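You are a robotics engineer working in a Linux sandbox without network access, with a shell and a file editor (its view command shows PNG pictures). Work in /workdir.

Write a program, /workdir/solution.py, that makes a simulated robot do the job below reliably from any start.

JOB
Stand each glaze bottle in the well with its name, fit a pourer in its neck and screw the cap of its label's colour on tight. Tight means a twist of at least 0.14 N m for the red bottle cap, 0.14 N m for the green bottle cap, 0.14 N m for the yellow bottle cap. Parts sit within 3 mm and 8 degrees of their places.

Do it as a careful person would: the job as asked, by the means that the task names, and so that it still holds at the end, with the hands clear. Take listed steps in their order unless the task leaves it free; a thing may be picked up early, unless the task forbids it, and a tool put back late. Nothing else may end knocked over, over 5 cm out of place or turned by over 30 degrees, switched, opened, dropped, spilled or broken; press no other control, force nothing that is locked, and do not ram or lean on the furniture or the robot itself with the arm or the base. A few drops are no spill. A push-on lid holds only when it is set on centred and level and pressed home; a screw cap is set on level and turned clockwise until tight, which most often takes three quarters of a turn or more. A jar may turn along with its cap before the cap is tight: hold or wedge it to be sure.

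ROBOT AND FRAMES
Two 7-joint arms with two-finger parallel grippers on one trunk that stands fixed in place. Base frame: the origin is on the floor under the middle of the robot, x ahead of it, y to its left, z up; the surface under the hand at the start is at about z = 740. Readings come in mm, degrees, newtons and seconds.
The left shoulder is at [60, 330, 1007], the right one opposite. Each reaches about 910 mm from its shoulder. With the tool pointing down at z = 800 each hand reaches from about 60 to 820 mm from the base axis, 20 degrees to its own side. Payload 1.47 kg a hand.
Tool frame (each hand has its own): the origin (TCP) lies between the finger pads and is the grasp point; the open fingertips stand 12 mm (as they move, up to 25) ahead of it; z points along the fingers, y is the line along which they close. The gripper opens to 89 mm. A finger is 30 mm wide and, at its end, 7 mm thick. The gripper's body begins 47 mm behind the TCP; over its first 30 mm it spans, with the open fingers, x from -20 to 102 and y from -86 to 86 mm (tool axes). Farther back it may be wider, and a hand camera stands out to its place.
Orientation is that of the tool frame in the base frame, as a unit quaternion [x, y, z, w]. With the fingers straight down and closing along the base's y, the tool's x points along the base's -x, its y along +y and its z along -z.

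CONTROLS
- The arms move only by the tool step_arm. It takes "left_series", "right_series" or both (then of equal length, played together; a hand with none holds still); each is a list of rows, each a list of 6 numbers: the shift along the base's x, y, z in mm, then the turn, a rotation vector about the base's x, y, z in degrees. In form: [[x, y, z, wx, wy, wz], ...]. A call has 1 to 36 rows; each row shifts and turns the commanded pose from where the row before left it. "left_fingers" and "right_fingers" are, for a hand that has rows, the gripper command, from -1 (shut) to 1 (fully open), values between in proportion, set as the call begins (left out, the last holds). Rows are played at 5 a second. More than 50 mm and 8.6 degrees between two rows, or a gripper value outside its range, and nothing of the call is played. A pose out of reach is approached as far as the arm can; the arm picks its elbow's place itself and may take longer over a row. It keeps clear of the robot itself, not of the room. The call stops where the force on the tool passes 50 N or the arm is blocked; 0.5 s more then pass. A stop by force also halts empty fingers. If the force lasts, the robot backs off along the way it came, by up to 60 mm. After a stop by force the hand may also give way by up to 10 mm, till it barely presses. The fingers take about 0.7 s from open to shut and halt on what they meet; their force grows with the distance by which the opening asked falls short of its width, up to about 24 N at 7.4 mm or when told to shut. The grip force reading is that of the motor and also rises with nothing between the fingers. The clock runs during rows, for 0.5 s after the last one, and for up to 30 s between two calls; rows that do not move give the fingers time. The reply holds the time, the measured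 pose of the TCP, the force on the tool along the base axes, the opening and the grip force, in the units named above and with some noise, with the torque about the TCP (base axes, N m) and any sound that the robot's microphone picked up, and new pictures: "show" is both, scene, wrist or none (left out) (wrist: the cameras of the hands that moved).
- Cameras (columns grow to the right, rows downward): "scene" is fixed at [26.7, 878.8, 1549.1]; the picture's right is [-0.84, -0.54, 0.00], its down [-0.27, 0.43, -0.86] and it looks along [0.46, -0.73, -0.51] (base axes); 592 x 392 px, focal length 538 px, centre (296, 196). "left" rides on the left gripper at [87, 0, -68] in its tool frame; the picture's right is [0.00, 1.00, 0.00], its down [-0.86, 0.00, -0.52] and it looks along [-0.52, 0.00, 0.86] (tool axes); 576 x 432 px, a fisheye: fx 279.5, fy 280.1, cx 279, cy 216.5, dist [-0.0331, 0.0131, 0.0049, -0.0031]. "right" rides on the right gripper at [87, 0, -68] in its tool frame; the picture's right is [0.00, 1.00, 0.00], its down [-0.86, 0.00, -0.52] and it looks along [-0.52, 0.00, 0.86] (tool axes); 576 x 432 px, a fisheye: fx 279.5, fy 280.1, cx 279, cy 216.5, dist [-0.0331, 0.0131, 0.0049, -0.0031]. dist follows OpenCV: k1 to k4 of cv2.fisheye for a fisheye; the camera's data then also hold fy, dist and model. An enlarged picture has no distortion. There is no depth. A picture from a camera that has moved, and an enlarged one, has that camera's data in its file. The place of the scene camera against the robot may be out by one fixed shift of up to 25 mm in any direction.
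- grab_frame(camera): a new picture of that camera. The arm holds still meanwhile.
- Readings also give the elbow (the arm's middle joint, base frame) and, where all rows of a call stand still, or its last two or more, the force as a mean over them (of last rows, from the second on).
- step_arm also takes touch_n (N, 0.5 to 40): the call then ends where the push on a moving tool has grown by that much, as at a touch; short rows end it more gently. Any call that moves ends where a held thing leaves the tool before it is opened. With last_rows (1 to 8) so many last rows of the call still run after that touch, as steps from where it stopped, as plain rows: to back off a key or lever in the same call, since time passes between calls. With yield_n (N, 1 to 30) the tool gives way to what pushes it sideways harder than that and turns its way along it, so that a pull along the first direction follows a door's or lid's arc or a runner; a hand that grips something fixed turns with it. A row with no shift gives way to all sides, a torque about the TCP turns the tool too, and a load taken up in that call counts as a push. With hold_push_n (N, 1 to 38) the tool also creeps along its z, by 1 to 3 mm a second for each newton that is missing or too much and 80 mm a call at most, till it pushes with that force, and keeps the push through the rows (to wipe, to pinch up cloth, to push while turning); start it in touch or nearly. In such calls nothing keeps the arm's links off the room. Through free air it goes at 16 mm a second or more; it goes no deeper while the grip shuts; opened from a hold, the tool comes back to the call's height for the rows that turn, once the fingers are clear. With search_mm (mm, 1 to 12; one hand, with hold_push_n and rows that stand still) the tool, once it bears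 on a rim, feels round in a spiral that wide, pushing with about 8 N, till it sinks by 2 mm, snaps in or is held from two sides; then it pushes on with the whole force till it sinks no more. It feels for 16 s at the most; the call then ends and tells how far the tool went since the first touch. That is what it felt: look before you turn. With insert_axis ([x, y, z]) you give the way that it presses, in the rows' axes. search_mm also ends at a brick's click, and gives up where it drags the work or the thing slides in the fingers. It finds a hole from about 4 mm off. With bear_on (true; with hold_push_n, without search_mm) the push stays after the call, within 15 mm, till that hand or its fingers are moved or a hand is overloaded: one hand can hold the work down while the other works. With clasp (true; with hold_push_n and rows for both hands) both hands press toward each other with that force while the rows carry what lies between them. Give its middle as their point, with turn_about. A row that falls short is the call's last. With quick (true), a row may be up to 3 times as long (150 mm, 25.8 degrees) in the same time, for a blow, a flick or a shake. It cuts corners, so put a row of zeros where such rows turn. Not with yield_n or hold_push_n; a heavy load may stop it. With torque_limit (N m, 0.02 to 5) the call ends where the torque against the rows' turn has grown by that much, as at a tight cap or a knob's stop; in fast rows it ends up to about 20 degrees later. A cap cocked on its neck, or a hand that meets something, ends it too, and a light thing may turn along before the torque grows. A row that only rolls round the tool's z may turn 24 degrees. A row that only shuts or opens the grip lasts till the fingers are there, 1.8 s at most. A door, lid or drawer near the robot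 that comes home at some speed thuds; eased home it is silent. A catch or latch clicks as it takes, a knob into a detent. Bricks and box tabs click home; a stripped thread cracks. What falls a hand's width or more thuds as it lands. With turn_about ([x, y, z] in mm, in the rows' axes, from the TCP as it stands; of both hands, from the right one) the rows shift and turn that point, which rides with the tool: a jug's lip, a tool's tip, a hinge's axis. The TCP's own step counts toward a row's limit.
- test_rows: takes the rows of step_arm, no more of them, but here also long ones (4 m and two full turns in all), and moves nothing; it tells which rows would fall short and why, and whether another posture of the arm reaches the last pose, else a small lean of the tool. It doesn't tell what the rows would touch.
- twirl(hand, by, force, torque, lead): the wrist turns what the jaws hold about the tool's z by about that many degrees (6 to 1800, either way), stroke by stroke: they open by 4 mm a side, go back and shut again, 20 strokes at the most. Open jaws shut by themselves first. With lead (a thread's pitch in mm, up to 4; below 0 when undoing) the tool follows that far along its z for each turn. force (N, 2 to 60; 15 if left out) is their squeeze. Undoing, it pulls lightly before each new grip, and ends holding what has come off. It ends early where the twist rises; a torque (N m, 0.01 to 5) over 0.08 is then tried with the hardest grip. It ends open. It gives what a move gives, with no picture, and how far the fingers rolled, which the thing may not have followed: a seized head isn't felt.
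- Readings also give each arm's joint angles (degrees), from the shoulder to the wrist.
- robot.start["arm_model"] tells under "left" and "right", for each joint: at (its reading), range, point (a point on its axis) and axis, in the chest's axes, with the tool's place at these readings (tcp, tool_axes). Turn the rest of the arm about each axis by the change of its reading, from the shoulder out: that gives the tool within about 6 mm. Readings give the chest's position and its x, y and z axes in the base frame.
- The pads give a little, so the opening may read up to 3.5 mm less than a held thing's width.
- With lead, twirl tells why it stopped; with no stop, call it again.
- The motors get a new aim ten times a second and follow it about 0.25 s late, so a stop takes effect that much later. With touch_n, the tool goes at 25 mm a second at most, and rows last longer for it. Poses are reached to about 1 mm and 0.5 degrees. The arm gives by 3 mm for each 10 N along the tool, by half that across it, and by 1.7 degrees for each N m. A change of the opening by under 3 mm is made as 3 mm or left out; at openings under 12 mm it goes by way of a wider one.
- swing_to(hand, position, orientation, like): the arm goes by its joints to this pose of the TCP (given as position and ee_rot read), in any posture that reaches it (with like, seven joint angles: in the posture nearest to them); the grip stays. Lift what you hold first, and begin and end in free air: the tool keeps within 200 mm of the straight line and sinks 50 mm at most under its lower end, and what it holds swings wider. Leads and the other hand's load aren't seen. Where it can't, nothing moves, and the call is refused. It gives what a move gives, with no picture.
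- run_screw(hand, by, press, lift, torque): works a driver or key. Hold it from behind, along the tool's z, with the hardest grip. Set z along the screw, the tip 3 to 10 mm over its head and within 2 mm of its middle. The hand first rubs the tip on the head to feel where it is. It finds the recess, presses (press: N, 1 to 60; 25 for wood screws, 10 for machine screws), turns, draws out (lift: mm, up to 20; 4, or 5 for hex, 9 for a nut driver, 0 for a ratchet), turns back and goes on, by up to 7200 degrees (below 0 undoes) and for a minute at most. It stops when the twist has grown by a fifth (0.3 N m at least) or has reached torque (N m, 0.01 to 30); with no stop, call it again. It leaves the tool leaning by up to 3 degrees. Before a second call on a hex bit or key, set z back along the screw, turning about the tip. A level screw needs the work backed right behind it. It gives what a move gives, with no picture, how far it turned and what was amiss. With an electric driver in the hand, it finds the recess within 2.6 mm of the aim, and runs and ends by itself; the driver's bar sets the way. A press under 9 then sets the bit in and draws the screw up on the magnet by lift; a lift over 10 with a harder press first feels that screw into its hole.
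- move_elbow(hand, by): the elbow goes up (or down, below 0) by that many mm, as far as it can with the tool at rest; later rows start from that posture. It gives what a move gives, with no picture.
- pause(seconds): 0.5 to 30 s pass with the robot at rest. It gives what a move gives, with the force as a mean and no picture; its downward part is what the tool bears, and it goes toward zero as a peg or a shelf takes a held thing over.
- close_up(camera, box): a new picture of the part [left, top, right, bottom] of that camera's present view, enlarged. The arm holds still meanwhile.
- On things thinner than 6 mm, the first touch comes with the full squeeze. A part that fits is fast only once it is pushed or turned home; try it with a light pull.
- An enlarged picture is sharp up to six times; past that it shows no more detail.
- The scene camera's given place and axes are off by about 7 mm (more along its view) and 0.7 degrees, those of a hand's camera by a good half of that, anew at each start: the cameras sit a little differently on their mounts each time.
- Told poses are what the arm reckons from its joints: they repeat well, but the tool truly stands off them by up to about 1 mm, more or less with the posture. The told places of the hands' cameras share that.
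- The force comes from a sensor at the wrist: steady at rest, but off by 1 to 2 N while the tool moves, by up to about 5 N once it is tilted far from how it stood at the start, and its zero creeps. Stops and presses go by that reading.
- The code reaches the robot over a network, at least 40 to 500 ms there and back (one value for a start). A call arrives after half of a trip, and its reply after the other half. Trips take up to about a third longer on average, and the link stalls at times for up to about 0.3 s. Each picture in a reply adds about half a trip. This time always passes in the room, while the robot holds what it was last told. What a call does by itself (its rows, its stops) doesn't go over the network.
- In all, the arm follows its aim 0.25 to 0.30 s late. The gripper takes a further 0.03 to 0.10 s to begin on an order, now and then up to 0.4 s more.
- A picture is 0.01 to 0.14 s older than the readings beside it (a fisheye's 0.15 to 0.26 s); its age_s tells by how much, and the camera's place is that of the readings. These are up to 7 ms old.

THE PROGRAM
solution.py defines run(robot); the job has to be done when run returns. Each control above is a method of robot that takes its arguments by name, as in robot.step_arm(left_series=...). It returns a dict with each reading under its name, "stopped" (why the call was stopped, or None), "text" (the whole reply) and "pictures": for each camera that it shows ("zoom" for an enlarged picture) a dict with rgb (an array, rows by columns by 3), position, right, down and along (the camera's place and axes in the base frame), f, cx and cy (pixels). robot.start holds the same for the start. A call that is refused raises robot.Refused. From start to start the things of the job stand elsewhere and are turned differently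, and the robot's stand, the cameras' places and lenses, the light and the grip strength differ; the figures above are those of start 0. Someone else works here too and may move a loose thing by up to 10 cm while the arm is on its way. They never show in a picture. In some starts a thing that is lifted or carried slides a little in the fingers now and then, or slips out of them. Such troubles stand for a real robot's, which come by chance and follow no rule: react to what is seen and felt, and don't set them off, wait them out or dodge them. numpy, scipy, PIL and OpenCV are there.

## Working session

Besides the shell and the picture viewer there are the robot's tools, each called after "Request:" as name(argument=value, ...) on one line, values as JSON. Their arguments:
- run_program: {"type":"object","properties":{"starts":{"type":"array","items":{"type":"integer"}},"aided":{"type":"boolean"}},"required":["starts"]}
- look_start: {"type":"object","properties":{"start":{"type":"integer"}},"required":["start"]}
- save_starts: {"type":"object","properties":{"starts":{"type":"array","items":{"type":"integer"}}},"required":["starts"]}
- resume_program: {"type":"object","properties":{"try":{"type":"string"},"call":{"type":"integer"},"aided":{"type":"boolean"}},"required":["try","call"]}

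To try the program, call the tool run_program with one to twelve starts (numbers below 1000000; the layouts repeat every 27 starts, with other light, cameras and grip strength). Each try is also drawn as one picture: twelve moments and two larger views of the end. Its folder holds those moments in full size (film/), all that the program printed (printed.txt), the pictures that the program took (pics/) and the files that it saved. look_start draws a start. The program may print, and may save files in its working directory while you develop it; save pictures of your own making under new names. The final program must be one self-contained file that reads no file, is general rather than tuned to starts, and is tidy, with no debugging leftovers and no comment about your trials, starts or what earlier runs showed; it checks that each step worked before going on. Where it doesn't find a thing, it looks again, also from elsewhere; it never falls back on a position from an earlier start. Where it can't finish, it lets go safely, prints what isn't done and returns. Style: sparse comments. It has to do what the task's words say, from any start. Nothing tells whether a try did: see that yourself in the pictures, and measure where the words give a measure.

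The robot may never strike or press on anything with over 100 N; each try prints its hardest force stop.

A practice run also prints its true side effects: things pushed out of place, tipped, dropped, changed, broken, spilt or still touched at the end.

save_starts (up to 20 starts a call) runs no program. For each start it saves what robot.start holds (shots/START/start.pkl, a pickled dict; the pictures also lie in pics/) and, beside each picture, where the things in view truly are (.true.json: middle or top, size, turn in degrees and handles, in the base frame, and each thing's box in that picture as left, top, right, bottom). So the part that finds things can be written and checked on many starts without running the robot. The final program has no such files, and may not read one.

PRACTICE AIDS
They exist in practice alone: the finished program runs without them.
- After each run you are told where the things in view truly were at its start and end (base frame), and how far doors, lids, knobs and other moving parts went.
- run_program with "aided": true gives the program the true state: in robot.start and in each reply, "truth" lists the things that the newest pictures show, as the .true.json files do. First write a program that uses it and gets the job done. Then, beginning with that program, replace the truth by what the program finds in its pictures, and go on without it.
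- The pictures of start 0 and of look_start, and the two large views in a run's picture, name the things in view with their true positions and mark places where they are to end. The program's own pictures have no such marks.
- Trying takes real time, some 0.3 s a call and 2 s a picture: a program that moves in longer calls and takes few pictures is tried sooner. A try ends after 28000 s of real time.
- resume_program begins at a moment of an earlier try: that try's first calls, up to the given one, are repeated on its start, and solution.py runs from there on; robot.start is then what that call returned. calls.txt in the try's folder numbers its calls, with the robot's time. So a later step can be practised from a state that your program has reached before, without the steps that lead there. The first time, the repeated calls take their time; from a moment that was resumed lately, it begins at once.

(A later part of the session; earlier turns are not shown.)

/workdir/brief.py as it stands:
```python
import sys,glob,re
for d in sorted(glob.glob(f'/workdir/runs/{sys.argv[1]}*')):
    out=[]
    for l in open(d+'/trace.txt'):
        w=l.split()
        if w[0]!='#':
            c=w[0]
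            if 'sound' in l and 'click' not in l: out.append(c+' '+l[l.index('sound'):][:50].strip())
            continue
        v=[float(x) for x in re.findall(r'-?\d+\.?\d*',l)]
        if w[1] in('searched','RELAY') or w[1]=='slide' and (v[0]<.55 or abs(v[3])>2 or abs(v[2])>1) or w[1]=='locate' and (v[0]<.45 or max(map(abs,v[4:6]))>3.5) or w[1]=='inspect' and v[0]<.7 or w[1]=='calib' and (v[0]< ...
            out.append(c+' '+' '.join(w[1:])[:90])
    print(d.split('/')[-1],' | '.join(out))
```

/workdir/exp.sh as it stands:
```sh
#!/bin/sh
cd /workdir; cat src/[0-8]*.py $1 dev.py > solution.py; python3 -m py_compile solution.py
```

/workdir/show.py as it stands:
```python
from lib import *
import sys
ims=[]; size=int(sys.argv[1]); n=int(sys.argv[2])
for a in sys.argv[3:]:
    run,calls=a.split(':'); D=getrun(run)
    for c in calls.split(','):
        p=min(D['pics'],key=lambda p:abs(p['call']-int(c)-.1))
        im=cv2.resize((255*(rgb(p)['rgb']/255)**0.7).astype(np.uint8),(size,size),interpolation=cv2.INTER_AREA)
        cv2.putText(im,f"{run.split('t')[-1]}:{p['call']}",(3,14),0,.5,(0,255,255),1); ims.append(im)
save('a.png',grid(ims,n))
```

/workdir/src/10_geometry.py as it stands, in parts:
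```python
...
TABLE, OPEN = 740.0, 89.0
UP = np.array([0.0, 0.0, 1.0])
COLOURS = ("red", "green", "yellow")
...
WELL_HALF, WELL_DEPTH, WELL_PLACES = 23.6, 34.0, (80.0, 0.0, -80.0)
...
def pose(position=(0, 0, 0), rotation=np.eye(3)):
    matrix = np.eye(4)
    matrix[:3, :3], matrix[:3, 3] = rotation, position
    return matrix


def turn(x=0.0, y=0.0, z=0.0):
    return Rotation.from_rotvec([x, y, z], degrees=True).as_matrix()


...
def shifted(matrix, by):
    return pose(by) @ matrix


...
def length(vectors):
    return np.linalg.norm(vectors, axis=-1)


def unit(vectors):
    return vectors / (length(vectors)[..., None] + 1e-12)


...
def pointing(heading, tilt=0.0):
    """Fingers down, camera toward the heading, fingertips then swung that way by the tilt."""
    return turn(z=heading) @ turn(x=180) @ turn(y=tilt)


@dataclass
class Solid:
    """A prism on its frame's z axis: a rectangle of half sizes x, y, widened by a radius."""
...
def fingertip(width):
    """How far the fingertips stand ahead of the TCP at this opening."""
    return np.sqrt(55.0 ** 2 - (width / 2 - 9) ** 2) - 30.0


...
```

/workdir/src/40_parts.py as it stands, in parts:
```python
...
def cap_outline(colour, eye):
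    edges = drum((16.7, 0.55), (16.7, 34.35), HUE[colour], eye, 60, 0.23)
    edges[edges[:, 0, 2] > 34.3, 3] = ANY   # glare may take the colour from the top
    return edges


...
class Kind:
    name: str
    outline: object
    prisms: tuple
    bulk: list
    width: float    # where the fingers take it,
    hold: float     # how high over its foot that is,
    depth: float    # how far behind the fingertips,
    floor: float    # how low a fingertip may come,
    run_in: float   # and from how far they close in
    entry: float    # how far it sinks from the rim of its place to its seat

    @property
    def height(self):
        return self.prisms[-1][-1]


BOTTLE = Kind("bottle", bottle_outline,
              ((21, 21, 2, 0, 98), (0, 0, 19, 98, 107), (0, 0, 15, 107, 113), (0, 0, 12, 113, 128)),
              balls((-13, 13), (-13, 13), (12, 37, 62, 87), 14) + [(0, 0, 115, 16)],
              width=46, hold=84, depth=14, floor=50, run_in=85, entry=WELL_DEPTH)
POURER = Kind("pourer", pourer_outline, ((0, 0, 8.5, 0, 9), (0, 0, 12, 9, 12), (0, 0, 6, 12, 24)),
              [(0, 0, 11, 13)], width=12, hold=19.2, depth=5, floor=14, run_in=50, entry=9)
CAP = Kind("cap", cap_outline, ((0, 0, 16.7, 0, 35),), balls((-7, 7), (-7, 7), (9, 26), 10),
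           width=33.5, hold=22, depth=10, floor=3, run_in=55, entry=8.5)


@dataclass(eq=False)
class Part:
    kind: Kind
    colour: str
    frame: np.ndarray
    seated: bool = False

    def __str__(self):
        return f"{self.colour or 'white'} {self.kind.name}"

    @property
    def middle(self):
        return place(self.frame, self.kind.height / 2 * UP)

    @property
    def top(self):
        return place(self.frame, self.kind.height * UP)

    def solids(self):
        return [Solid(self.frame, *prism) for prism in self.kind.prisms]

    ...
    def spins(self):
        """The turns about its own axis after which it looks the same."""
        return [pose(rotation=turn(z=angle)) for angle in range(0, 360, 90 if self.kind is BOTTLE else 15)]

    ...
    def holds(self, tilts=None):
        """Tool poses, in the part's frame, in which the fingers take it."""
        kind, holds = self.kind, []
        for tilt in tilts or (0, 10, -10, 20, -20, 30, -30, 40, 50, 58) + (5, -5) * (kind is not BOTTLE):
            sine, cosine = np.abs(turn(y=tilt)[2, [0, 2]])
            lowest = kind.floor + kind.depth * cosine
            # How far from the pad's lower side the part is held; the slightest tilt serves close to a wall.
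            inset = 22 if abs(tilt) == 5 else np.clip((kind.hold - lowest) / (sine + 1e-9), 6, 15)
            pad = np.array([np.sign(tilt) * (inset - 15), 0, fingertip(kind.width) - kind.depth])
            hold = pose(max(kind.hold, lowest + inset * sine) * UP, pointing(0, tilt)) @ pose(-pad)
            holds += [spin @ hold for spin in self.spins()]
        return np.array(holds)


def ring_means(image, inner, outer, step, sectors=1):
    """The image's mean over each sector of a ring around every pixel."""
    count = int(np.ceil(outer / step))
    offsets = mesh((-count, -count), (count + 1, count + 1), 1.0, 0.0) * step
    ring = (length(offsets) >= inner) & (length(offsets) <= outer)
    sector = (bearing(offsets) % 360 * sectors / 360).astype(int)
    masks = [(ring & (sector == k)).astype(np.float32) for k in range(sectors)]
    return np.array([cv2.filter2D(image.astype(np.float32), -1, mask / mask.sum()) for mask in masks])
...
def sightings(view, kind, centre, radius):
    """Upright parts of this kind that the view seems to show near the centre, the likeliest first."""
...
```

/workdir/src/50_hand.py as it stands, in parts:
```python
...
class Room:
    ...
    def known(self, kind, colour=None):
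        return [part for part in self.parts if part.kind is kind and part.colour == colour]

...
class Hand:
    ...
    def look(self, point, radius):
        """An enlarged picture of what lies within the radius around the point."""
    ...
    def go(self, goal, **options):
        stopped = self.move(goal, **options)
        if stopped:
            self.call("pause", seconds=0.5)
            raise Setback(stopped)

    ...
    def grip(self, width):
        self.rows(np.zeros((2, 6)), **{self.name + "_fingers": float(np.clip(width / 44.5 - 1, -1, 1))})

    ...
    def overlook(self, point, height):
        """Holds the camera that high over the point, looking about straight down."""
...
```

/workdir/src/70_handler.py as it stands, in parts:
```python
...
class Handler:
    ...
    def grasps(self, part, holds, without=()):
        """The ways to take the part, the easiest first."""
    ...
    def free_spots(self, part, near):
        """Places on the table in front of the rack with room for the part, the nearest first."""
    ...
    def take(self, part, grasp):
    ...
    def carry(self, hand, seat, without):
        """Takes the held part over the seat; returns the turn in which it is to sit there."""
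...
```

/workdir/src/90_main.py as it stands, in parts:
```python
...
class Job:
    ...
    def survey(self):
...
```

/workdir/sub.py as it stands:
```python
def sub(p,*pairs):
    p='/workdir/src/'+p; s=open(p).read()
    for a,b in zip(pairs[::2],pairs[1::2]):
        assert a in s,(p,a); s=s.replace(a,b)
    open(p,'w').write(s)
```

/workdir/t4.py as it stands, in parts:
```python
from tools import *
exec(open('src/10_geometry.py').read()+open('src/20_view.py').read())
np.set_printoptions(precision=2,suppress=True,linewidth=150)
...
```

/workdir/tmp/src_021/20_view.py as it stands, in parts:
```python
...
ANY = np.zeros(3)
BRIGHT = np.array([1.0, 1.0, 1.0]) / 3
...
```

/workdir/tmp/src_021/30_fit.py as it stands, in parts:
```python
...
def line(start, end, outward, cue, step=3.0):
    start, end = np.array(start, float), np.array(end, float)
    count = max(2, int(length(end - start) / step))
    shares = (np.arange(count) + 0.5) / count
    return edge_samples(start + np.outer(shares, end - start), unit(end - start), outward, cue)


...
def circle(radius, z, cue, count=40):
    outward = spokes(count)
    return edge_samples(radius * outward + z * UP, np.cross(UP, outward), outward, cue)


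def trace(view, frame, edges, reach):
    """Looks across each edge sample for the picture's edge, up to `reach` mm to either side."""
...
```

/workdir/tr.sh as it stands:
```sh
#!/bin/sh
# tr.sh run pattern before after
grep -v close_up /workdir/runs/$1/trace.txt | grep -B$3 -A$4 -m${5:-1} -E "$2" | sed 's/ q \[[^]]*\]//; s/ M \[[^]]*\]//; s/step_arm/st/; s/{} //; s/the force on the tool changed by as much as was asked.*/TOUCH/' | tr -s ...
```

```bash
cd /workdir && python3 brief.py 024 | cut -c1-700; for s in 101 107 100; do echo == $s; ./tr.sh 024_start$s "left the fingers" 7 0 2 | grep -v pause | cut -c1-150; done; echo; ./tr.sh 024_start101 "does not go in" 22 14 | grep -v pause| cut -c1-170;  ./tr.sh 024_start126 "SETBACK stopped" 14 8 | grep -v pause| cut -c1-170
```

```text
024_start100 
024_start101 106 slide green bottle 0.73 [-0.01 -0.01 -2.7 ] | 252 grasp white pourer [ 559.28 -443.82] right 36 30 tilt 58 open 34 | 267 slide white pourer 0.43 [ 0.02 -0.34 -1.63] | 271 slide white pourer 0.5 [ 0.04 0.46 14.07] | 279 slide white pourer 0.59 [-0.01 0.18 -2.15] | 279 searched white pourer [-1. 3.61 17.12] | 297 slide white pourer 0.55 [ 0.01 -0.1 5.16] | 297 searched white pourer [-0.9 0.25 12.79]
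024_start102 89 slide yellow bottle 0.74 [ 0.05 -0.02 -3.54]
024_start103 128 slide green bottle 0.86 [-0.06 -0.07 -5.49] | 278 locate yellow cap 0.07 [ 644.27 -466.94 740.67] [ 4.5 -0.44 -0. ]
024_start107 94 slide yellow bottle 0.81 [-0. -0.05 -3.6 ]
024_start112 
024_start115 116 slide green bottle 0.81 [-0.04 0. -4. ]
024_start118 198 locate white pourer 0.0 [672.87 -20.9 739.84] [0. 0. 0.] | 255 slide white pourer 0.88 [-0. 0.03 -3.05]
024_start124 121 slide green bottle 0.83 [ 0.02 0.01 -6.08]
024_start126 84 slide yellow bottle 0.76 [ 0.03 -0.13 -4.03] | 143 slide red bottle 0.74 [-0. 0.19 -4.58] | 239 slide white pourer 0.88 [-0. -0.07 -2.5 ] | 273 slide yellow cap 0.54 [-0. 0.29 1.79] | 307 locate green cap 0.03 [ 680.31 -269.26 740.16] [-0.42 -0.53 -0. ]
024_start132 
024_start133 339 slide green cap 0.69 [ 0.01 -1.13 0.49]
== 101
81 st l {'touch_n': 8} 112.0 [756.1, 56.6, 832.3] F [0.3, 0.0, 0.2] w 67.9 
82 st l {'touch_n': 8} 113.0 [757.7, 56.4, 833.5] F [0.4, -0.1, -0.2] w 67.9 
83 st l {'touch_n': 8} 114.0 [756.1, 56.8, 832.3] F [0.2, 0.1, 0.1] w 67.9 
84 st l {'touch_n': 8} 115.0 [757.2, 57.5, 832.2] F [0.5, 0.2, 0.2] w 67.9 
85 st l {'left_fingers': -1.0} 116.4 [756.6, 56.7, 832.7] F [0.1, -0.1, 0.0] w 45.9 
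86 st l 118.0 [757.8, 56.9, 894.0] F [0.4, 0.3, 0.1] w 21.7 stopped in row 4 (left hand): the held thing left the tool; the commanded pose is now the 
 # SETBACK the yellow bottle left the fingers
== 107
 # locate green bottle 0.77 [681.36 91.75 739.94] [ 0. -0.01 -0.01]
119 st l {'left_fingers': -1.0} 173.5 [681.1, 91.5, 833.7] F [0.3, 0.3, 0.2] w 46.1 
120 st l 175.2 [681.0, 92.1, 893.5] F [0.2, 0.0, -3.4] w 46.1 
 # slide green bottle 0.79 [-0.03 0.36 -0.02]
123 st l 179.0 [681.4, 91.2, 983.4] F [0.5, 0.4, 0.7] w 0.0 heard: thud stopped in row 5 (left hand): the held thing left the tool; the commanded pose
 # SETBACK the green bottle left the fingers
== 100
 # locate green bottle 0.89 [600.94 157.09 739.89] [-0.07 0.09 -0.02]
106 st r {'touch_n': 6} 139.8 [600.2, 157.0, 832.6] F [-0.3, 0.0, -0.2] w 67.7 
 # locate green bottle 0.84 [600.88 157.04 739.58] [-0.06 -0.05 0.1 ]
109 st r {'touch_n': 8} 142.5 [599.4, 155.8, 832.2] F [-0.2, 0.1, -0.4] w 67.7 
110 st r {'right_fingers': -1.0} 144.0 [599.6, 155.7, 832.4] F [-0.3, 0.2, -0.5] w 45.9 
111 st r 145.8 [600.0, 154.8, 892.2] F [-0.1, 0.1, -0.7] w 0.0 stopped in row 4 (right hand): the held thing left the tool; the commanded pose is now 
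 # SETBACK the green bottle left the fingers
--
 # locate white pourer 0.98 [ 493.83 -406.79 739.38] [-0.36 0.07 -0. ]
226 st r {'touch_n': 8} 302.3 [493.5, -406.5, 778.8] F [-0.3, 0.1, -0.1] w 34.0 
227 st r {'right_fingers': -1.0} 304.0 [493.5, -406.5, 778.8] F [-0.2, 0.2, -0.3] w 12.5 
228 st r 305.6 [493.1, -407.1, 838.5] F [-0.4, 0.0, -0.1] w 12.5 
 # slide white pourer 0.88 [ 0. -0.26 0.43]
231 st r 309.2 [493.2, -406.4, 959.8] F [-0.2, -0.2, -0.4] w 0.0 heard: thud stopped in row 7 (right hand): the held thing left the tool; the commande
 # SETBACK the white pourer left the fingers

261 st r {'touch_n': 6} 391.5 [567.5, -435.1, 780.0] F [-0.7, 1.7, 1.9] w 34.1 
 # locate white pourer 0.93 [ 559.34 -443.67 739.91] [ 0.03 -0. 0. ]
264 st r {'right_fingers': -1.0} 394.7 [567.6, -434.9, 779.9] F [-0.6, 1.6, 2.1] w 12.4 
265 st r 397.4 [567.7, -434.5, 839.5] F [-0.8, 1.7, 1.9] w 11.5 
 # slide white pourer 0.43 [ 0.02 -0.34 -1.63]
268 st r 401.6 [568.9, -344.9, 961.3] F [-0.6, 1.9, 1.5] w 11.5 
269 st r 405.2 [574.7, -84.2, 961.8] F [-0.8, 3.1, 1.6] w 11.5 
 # slide white pourer 0.5 [ 0.04 0.46 14.07]
 # locate yellow bottle 0.95 [ 575.67 -143.7 752.41] [ 0.1 1.34 -1.19]
273 st r 409.0 [575.4, -132.5, 935.6] F [-0.9, 2.8, 1.1] w 11.5 
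274 st r {'touch_n': 8} 410.8 [575.3, -132.3, 920.8] F [-1.0, 2.9, 1.0] w 11.5 stopped in row 2 (right hand): TOUCH
 # lower white pourer [-0.4 -0.83 21.89]
 # slide white pourer 0.65 [0.03 0.05 1.91]
277 st r {'hold_push_n': 12, 'search_mm': 3, 'insert_axis': [0, 0, -1]} 430.0 [574.5, -127.0, 915.9] F [1.3, 7.5, 8.0] w 11.5 
 # slide white pourer 0.59 [-0.01 0.18 -2.15]
 # searched white pourer [-1. 3.61 17.12]
280 st r 433.2 [574.3, -136.0, 958.0] F [-0.9, 2.9, 1.2] w 11.5 
 # SETBACK the white pourer does not go in
281 st r 435.6 [574.4, -135.5, 1018.7] F [-0.6, 3.0, 1.1] w 11.5 
 # slide white pourer 0.65 [ 0. 0.03 -0.03]
284 st r 439.7 [555.4, -142.9, 1147.7] F [-0.9, 3.0, 1.0] w 11.5 
285 st r 442.4 [395.2, -68.5, 1147.7] F [-0.6, 2.8, 1.3] w 11.5 
286 st r 446.6 [449.8, -26.9, 816.9] F [-1.0, 2.7, 1.9] w 11.5 
 # slide white pourer 0.62 [0. 0.04 0.03]
289 st r 449.8 [437.4, -72.8, 803.6] F [-0.8, 2.6, 1.7] w 11.5 
290 st r {'touch_n': 8} 451.5 [437.5, -72.3, 782.1] F [-0.8, 2.6, 1.7] w 11.5 
291 st r {'touch_n': 8} 452.5 [437.3, -72.6, 781.9] F [-0.9, 2.5, 1.6] w 11.5 
292 st r {'touch_n': 10} 454.0 [437.4, -73.3, 780.7] F [-0.9, 2.7, 2.5] w 11.5 stopped in row 4 (right hand): TOUCH
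 # lower white pourer [ 0.01 -0.56 12.96]
308 st r 463.2 [680.7, -268.6, 831.4] F [-0.2, 1.0, 0.1] w 55.6 
 # SETBACK the green cap is not where it was
 # STEP screw its cap on red
 # grasp red cap [ 596.56 -224.69] right 2 1 tilt 0 open 55.5
309 swing_to r 465.3 [596.2, -224.6, 831.4] F [-0.3, 0.8, 0.1] w 55.6 
310 st r {'right_fingers': 0.247191011235955} 466.3 [596.6, -224.5, 831.7] F [-0.1, 0.7, 0.3] w 55.6 
 # locate red cap 0.98 [ 595.45 -224.62 740.04] [-1.11 0.07 -0. ]
313 st r {'touch_n': 6} 469.1 [595.5, -224.8, 806.2] F [-0.2, 0.8, 0.4] w 55.6 
 # locate red cap 0.98 [ 595.33 -224.56 739.66] [-0.12 0.06 -0. ]
316 st r {'touch_n': 6} 471.9 [595.7, -224.6, 796.7] F [-1.5, 1.0, 2.9] w 55.6 stopped in row 2 (right hand): TOUCH
318 st r 474.0 [595.1, -224.8, 831.1] F [0.0, 0.7, 0.2] w 55.6 
 # SETBACK stopped in row 2 (right hand): TOUCH
 # STEP screw its cap on green
319 swing_to r 476.1 [631.8, -274.3, 1050.5] F [0.1, 0.9, 0.5] w 55.6 
320 st r {'right_fingers': 1.0} 478.4 [631.3, -275.9, 1050.3] F [-0.3, 0.8, 0.5] w 88.8 
 # confirm red cap [ 595.89 -225.39] 0 1.0
 # confirm green cap [ 608.74 -272.16] 0 0.98
 # grasp green cap [ 608.74 -272.16] right 3 0 tilt 0 open 55.5
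325 swing_to r 482.7 [608.5, -272.1, 831.8] F [-0.3, 0.7, 0.4] w 88.8 
```

```bash
cd /workdir && python3 show.py 300 4 024_start101:263,267,271,276,279,288,297,303 && ./tr.sh 024_start101 "^292 " 0 50 | grep -v pause| cut -c1-150
```

```text
292 st r {'touch_n': 10} 454.0 [437.4, -73.3, 780.7] F [-0.9, 2.7, 2.5] w 11.5 stopped in row 4 (right hand): TOUCH
 # lower white pourer [ 0.01 -0.56 12.96]
 # slide white pourer 0.61 [-0. 0.06 -0.14]
295 st r {'hold_push_n': 12, 'search_mm': 3, 'insert_axis': [0, 0, -1]} 463.5 [436.2, -72.7, 775.2] F [-0.8, 2.5, 1.8] w 11.5 stopped in row 2 (right 
 # slide white pourer 0.55 [ 0.01 -0.1 5.16]
 # searched white pourer [-0.9 0.25 12.79]
298 st r 466.7 [437.0, -73.5, 832.0] F [-0.8, 2.4, 1.3] w 11.5 
299 st r 468.5 [437.1, -73.2, 892.1] F [-0.9, 2.3, 1.5] w 11.5 
 # slide white pourer 0.63 [-0.01 0.01 0.88]
302 st r 472.5 [324.6, -97.2, 891.5] F [-0.6, 3.1, 1.0] w 0.0 heard: thud stopped in row 6 (right hand): the held thing left the tool; the commanded p
 # STEP fit its pourer yellow
303 swing_to r 485.7 [401.8, -349.3, 1048.5] F [0.0, 1.0, 0.1] w 0.0 
304 st r {'right_fingers': 1.0} 487.5 [401.9, -349.2, 1048.3] F [0.1, 0.5, 0.1] w 88.7 
307 swing_to r 492.0 [580.8, -335.7, 1048.4] F [0.1, 0.6, 0.1] w 88.7 
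310 swing_to r 495.6 [786.5, -383.7, 1038.3] F [-0.4, 1.1, 0.3] w 88.7 
313 swing_to r 500.8 [578.1, -205.8, 1048.0] F [-0.1, 0.4, -0.1] w 88.7 
316 swing_to r 504.6 [758.3, -203.7, 1048.3] F [0.0, 0.3, 0.5] w 88.7 
 # confirm yellow cap [ 627.34 -173.41] 0 0.24
320 swing_to r 509.9 [410.4, -35.1, 1048.6] F [0.0, -0.5, 0.2] w 88.7 
 # confirm white pourer [365.99 -94.05] 0 0.38
324 swing_to r 514.6 [584.2, -28.5, 1049.0] F [0.2, -0.2, 0.2] w 88.7 
327 swing_to r 518.8 [761.3, -23.5, 1048.4] F [0.1, -0.1, 0.2] w 88.7 
330 swing_to r 524.1 [359.0, -303.3, 1080.1] F [0.1, 0.2, 0.8] w 88.7 
331 swing_to l 525.9 [397.0, 204.4, 1041.6] F [0.5, 0.6, -0.4] w 59.5 
332 st l {'left_fingers': 1.0} 527.3 [397.1, 204.4, 1041.8] F [0.4, 0.5, 0.0] w 88.3 
335 swing_to l 531.1 [575.4, 199.6, 1041.6] F [0.7, 0.5, 0.1] w 88.3 
 # confirm yellow cap [721.31 348.09] 0 0.15
 # confirm white pourer [570.65 368.14] 0 0.17
 # confirm white pourer [651.66 368.85] 0 0.2
341 swing_to l 536.2 [754.4, 197.5, 1042.3] F [0.5, 0.8, 0.2] w 88.3 
 # confirm yellow cap [725.47 345.95] 0 0.13
 # SETBACK no white pourer is in sight
 # STEP fit its pourer yellow
345 swing_to l 540.9 [358.3, 303.9, 1080.5] F [0.6, 0.8, 0.1] w 88.3 
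346 swing_to r 547.4 [402.3, -349.4, 1048.6] F [0.1, 0.3, 0.7] w 88.7 
349 swing_to r 551.1 [582.0, -334.8, 1048.0] F [-0.2, 0.5, 0.1] w 88.7 
```

View /workdir/tmp/a.png

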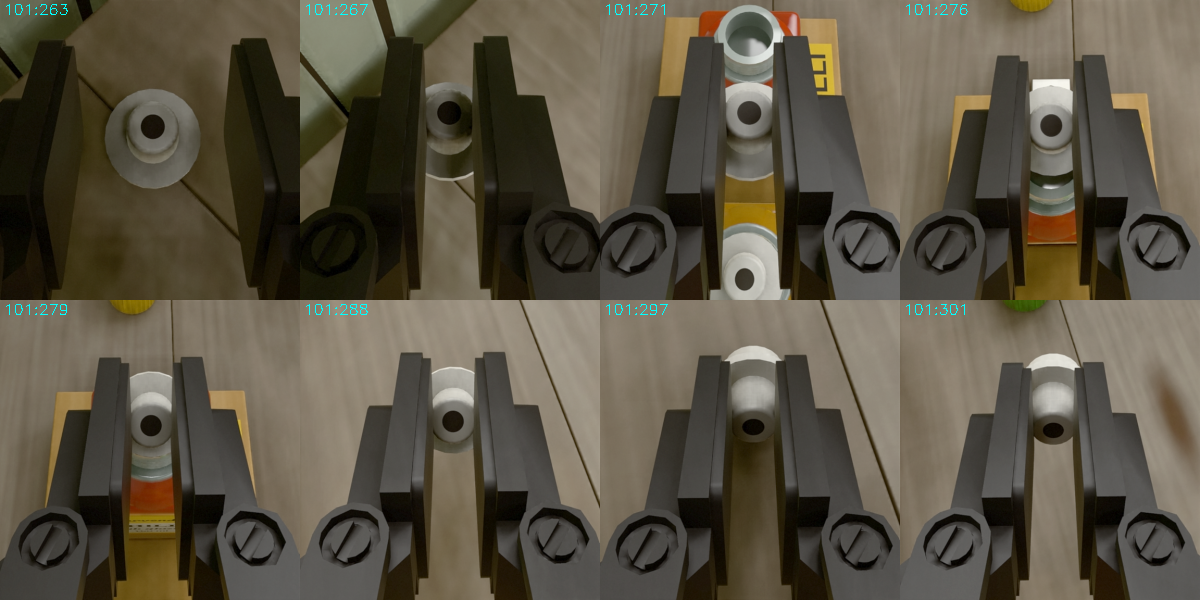

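```bash
cd /workdir && grep -E "confirm|close_up" runs/024_start100/trace.txt | awk '/^23[0-9] /{f=1} f' | grep -B1 confirm | head -8 | cut -c1-100; grep -n -E "STEP|close_up" runs/024_start107/trace.txt | grep -A4 "STEP.*green" | sed -n 7,12p | cut -c1-80; python3 - <<'EOF'
import glob,re
for d in sorted(glob.glob('runs/02[14]*')):
    w0=None; out=[]
    for l in open(d+'/trace.txt'):
        m=re.search(r' w ([\d.]+)',l)
        if m:
            w=float(m[1])
            if "fingers': -1.0" in l: w0=w
        if '# slide' in l and (abs(w-w0)>.25): out.append((l.split()[3],round(w-w0,1),l.split()[-1]))
    if out: print(d[5:],out[:6])
EOF
```

```text
268 close_up {'camera': 'right', 'box': [237, 141, 333, 237]}
   # confirm white pourer [ 488.15 -416.26] 0 0.33
--
272 close_up {'camera': 'right', 'box': [294, 91, 390, 187]}
   # confirm white pourer [ 488.45 -416.47] 0 0.29
--
276 close_up {'camera': 'right', 'box': [163, 116, 259, 212]}
   # confirm white pourer [ 488.3  -416.06] 0 0.38
195:   # STEP stand it in its well green
200:158 close_up {'camera': 'left', 'box': [149, 57, 407, 315]}
201:159 close_up {'camera': 'left', 'box': [290, 35, 386, 131]}
205:162 close_up {'camera': 'left', 'box': [149, 58, 407, 316]}
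206:163 close_up {'camera': 'left', 'box': [112, 205, 208, 301]}
--
021_start17 [('cap', -1.1, '4.74]')]
021_start31 [('pourer', -0.4, '-2.62]'), ('cap', -0.3, '0.37]'), ('cap', -0.3, '1.72]')]
021_start33 [('cap', -0.3, '-0.26]')]
024_start101 [('pourer', -0.9, '-1.63]'), ('pourer', -0.9, '14.07]'), ('pourer', -0.9, '1.91]'), ('pourer', -0.9, '-2.15]'), ('pourer', -0.9, '-0.03]'), ('pourer', -0.9, '0.03]')]
024_start115 [('cap', -0.6, '0.35]')]
024_start118 [('pourer', -0.3, '-3.05]'), ('cap', -0.7, '0.24]')]
024_start124 [('cap', -0.5, '0.04]')]
024_start126 [('pourer', -0.4, ']')]
```

```bash
cd /workdir && python3 show.py 420 3 024_start107:158,162 024_start100:267,268,276 024_start101:323 && grep -B6 -A8 "slide yellow cap 0.75" runs/021_start17/trace.txt | grep -v -E "close_up|pause" | cut -c1-130
```

```text
   # slide yellow cap 0.72 [0.01 0.2  0.05]
287 step_arm r {} 345.1 [693.2, -209.8, 961.3] F [0.0, 0.5, 0.2] M [-0.06, 0.0, -0.01] w 32.4 q [11, 37, 0, 66, 0, 77, -19] 
288 step_arm r {} 348.4 [457.4, -162.6, 960.1] F [0.0, 0.2, 0.0] M [-0.02, 0.0, -0.01] w 32.4 q [18, -7, 4, 126, 1, 61, 7] 
   # slide yellow cap 0.75 [ 0.01 -0.93  4.74]
   # locate yellow pourer 0.82 [ 525.23 -144.23  871.64] [-0.63 -0.01  0.  ]
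292 step_arm r {} 351.8 [525.4, -144.1, 942.3] F [-0.1, 0.2, -0.1] M [-0.02, -0.03, 0.01] w 32.4 q [18, 8, 4, 112, -1, 61, -8] 
293 step_arm r {'touch_n': 8} 353.2 [524.4, -143.5, 920.1] F [-0.1, 0.0, 0.0] M [0.02, -0.02, 0.01] w 32.4 q [18, 8, 4, 115, -1, 5
294 step_arm r {'touch_n': 8} 354.1 [524.6, -143.4, 920.6] F [0.1, 0.1, 0.0] M [0.01, 0.0, 0.0] w 32.4 q [18, 8, 4, 114, -1, 57, -
295 step_arm r {'touch_n': 10} 356.6 [525.7, -143.3, 907.1] F [0.0, -0.3, 0.2] M [-0.02, 0.01, -0.02] w 32.4 q [18, 10, 4, 115, -1
   # lower yellow cap [0.8  0.28 0.02]
296 step_arm r {'right_fingers': 0.0674157303370786} 357.8 [525.7, -143.3, 907.0] F [0.0, 0.2, 0.2] M [-0.02, 0.0, 0.0] w 47.6 q [
```

View /workdir/tmp/a.png

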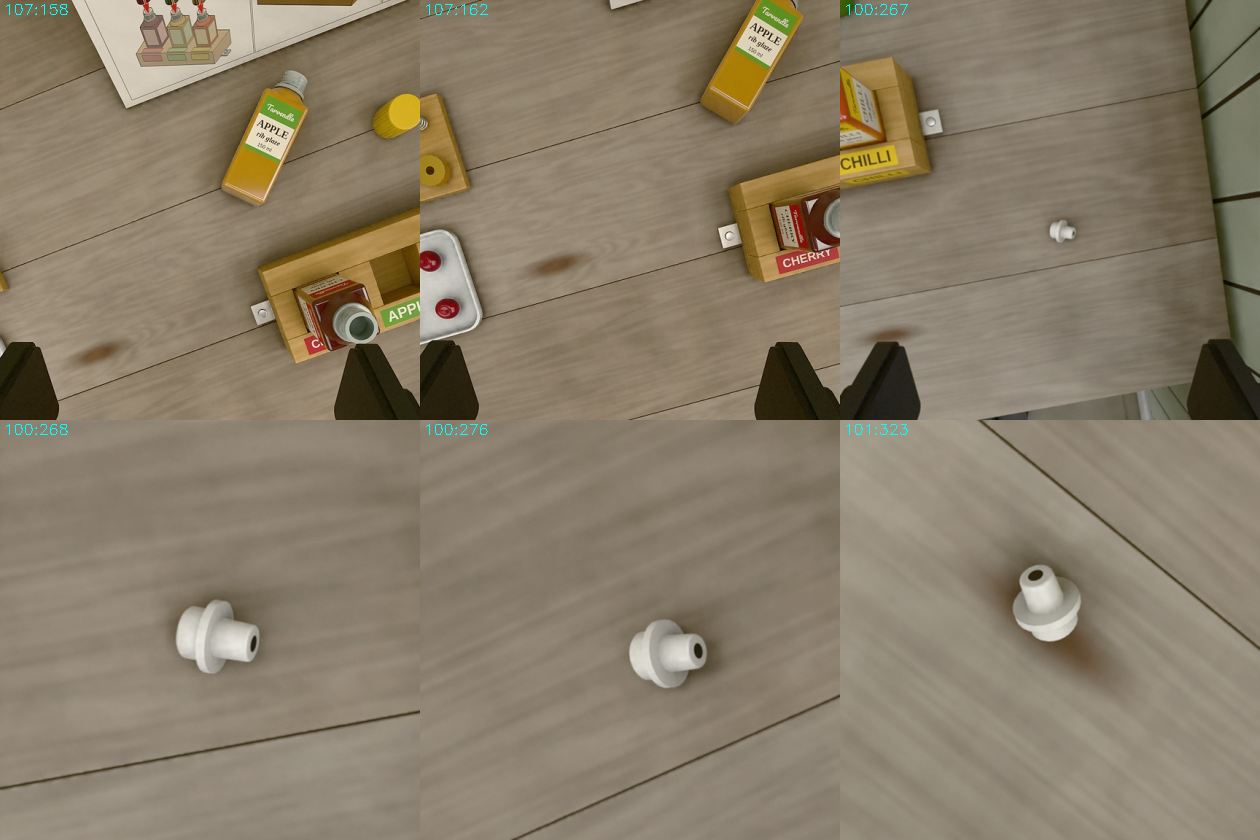

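```bash
cd /workdir && python3 - <<'EOF'
from sub import sub
sub('40_parts.py','''    edges[edges[:, 0, 2] > 34.3, 3] = ANY   # glare may take the colour from the top
    return edges
''','''    edges[edges[:, 0, 2] > 34.3, 3] = ANY   # glare may take the colour from the top
    return np.concatenate([edges, circle(13.5, 0, -BRIGHT, 48)]) if unit(eye)[2] < -0.15 else edges
''','''    entry: float    # how far it sinks from the rim of its place to its seat

    @property
    def height(self):
        return self.prisms[-1][-1]
''','''    entry: float    # how far it sinks from the rim of its place to its seat
    leans: tuple    # in which it can lie when it has fallen

    @property
    def height(self):
        return self.prisms[-1][-1]

    @property
    def waist(self):
        """The width of its widest piece, and how high the middle of that is."""
        x, _, radius, bottom, top = max(self.prisms, key=lambda prism: prism[0] + prism[2])
        return 2 * (x + radius), (bottom + top) / 2
''','entry=WELL_DEPTH)','entry=WELL_DEPTH, leans=(90,))',
'''[(0, 0, 11, 13)], width=12, hold=19.2, depth=5, floor=14, run_in=50, entry=9)''',
'''[(0, 0, 11, 13)], width=12, hold=19.2, depth=5, floor=14, run_in=50, entry=9, leans=(69, 90, 117, 180))''',
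'entry=8.5)','entry=8.5, leans=(90, 180))',
'''    seated: bool = False

''','''    seated: bool = False
    fallen: bool = False

''','''    def solids(self):
        return [Solid(self.frame''','''    @property
    def lowest(self):
        aside, upward = np.abs(self.frame[2, :2]), self.frame[2, 2]
        return self.frame[2, 3] + min(z * upward - aside @ (x, y) - radius * length(aside)
                                      for x, y, radius, *ends in self.kind.prisms for z in ends)

    @property
    def width(self):
        return self.kind.waist[0] if self.fallen else self.kind.width

    def lying(self, point, heading, tilt):
        """Such a part on the table in that lean, with the place where it is held over the point."""
        frame = pose(point, turn(z=heading) @ turn(y=tilt)) @ pose(-self.kind.mark * UP)
        part = Part(self.kind, self.colour, frame, fallen=tilt > 0)
        part.frame = shifted(frame, (TABLE - part.lowest) * UP)
        return part

    def solids(self):
        return [Solid(self.frame''',
'''            holds += [spin @ hold for spin in self.spins()]
        return np.array(holds)
''','''            holds += [spin @ hold for spin in self.spins()]
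        return np.array(holds)

    def waist_holds(self):
        """Tool poses, in the part's frame, in which the fingers take it from above however it lies."""
        width, height = self.kind.waist
        holds = np.array([pose(height * UP, pointing(0, tilt)) @ pose((aside, 0, 0.19 * width - fingertip(width)))
                          for tilt in range(0, 360, 10) for aside in (0, -8, 8)])
        holds = (np.array(self.spins())[:, None] @ holds).reshape(-1, 4, 4)
        return holds[from_above(self.frame @ holds)]
''')
sub('10_geometry.py','''@dataclass
class Solid:''','''def from_above(tools):
    """Which tool poses point downward and close along a level line."""
    return (tools[:, 2, 2] < -0.25) & (np.abs(tools[:, 2, 1]) < 0.12)


@dataclass
class Solid:''')
EOF
cat > tmp/e2.py <<'EOF'


def run(robot):
    job=Job(robot); job.survey(); H=job.handler; room=job.room
    for c,z,t in zip(COLOURS,(25,120,200),(75,85,85)):
        p=room.known(CAP,c)[0]; spot=H.free_spots(p,p.middle)[0]
        g=[g for g in H.grasps(p,p.holds([0])) if g.hand.name=='right'][0]; h=g.hand
        H.take(p,g); H.carry(h,spot,()); h.go(shifted(h.tool,60*UP))
        h.go(pose(spot[:3,3]+(40,0,z+30),pointing(20,t))); h.part=None; h.grip(89); h.go(shifted(h.tool,100*UP))
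        p.frame=shifted(spot,(55,0,0))
        for off in ((0,0,0),(-110,110,0),(-110,-60,0)):
            h.overlook(p.frame[:3,3]+off,400); v=h.look(p.frame[:3,3],200)
            for s in sightings(v,CAP,p.frame[:3,3],200):
                if s.colour==c: h.look(s.top,53); print(REC.n,s,s.frame[:2,3])
EOF
sed -i 's#cat src/\[0-8\]\*.py \$1#cat src/*.py $1#' exp.sh; ./exp.sh tmp/e2.py
```

```text
(no output)
```

Request:
run_program(starts=[22], aided=true)

```text
start 22: the program crashed; ended at 134 s after 105 calls; force stops 0; side effects: none; picture: runs/025_start22/film.png
truly, at the start (base frame, mm): cherry glaze bottle middle [563.0, -74.0, 804.0], turned -71.0 degrees; white pourer middle [586.0, -277.0, 752.0], turned 1.0 degrees; apple glaze bottle middle [727.0, -354.0, 804.0], turned -179.0 degrees; white pourer middle [806.0, -155.0, 752.0], turned 62.0 degrees; chilli glaze bottle middle [720.0, 147.0, 804.0], turned -16.0 degrees; white pourer middle [769.0, -296.0, 752.0], turned 54.0 degrees; red bottle cap middle [570.0, -368.0, 757.0], turned -118.0 degrees; green bottle cap middle [850.0, -375.0, 757.0], turned -35.0 degrees; yellow bottle cap middle [639.0, -467.0, 757.0], turned -10.0 degrees
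truly, at the end (base frame, mm): cherry glaze bottle middle [563.0, -74.0, 804.0], turned -71.0 degrees; white pourer middle [586.0, -277.0, 752.0], turned 1.0 degrees; apple glaze bottle middle [727.0, -354.0, 804.0], turned -179.0 degrees; white pourer middle [806.0, -155.0, 752.0], turned 62.0 degrees; chilli glaze bottle middle [720.0, 147.0, 804.0], turned -16.0 degrees; white pourer middle [769.0, -296.0, 752.0], turned 54.0 degrees; red bottle cap middle [663.0, -361.0, 757.0], turned -86.0 degrees; green bottle cap middle [850.0, -375.0, 757.0], turned -35.0 degrees; yellow bottle cap middle [639.0, -467.0, 757.0], turned -10.0 degrees
97 red cap [ 662.88 -360.8 ]
101 red cap [ 661.38 -360.8 ]
105 red cap [ 661.38 -362.3 ]
Traceback (most recent call last):
  File "solution.py", line 1522, in run
    try: _run(REC)
         ~~~~^^^^^
  File "solution.py", line 1481, in run
    g=[g for g in H.grasps(p,p.holds([0])) if g.hand.name=='right'][0]; h=g.hand
      ~~~~~~~~~~~~~~~~~~~~~~~~~~~~~~~~~~~~~~~~~~~~~~~~~~~~~~~~~~~~~^^^
IndexError: list index out of range
```

```bash
cd /workdir && python3 show.py 400 3 025_start22:97,101,105
```

```text
(no output)
```

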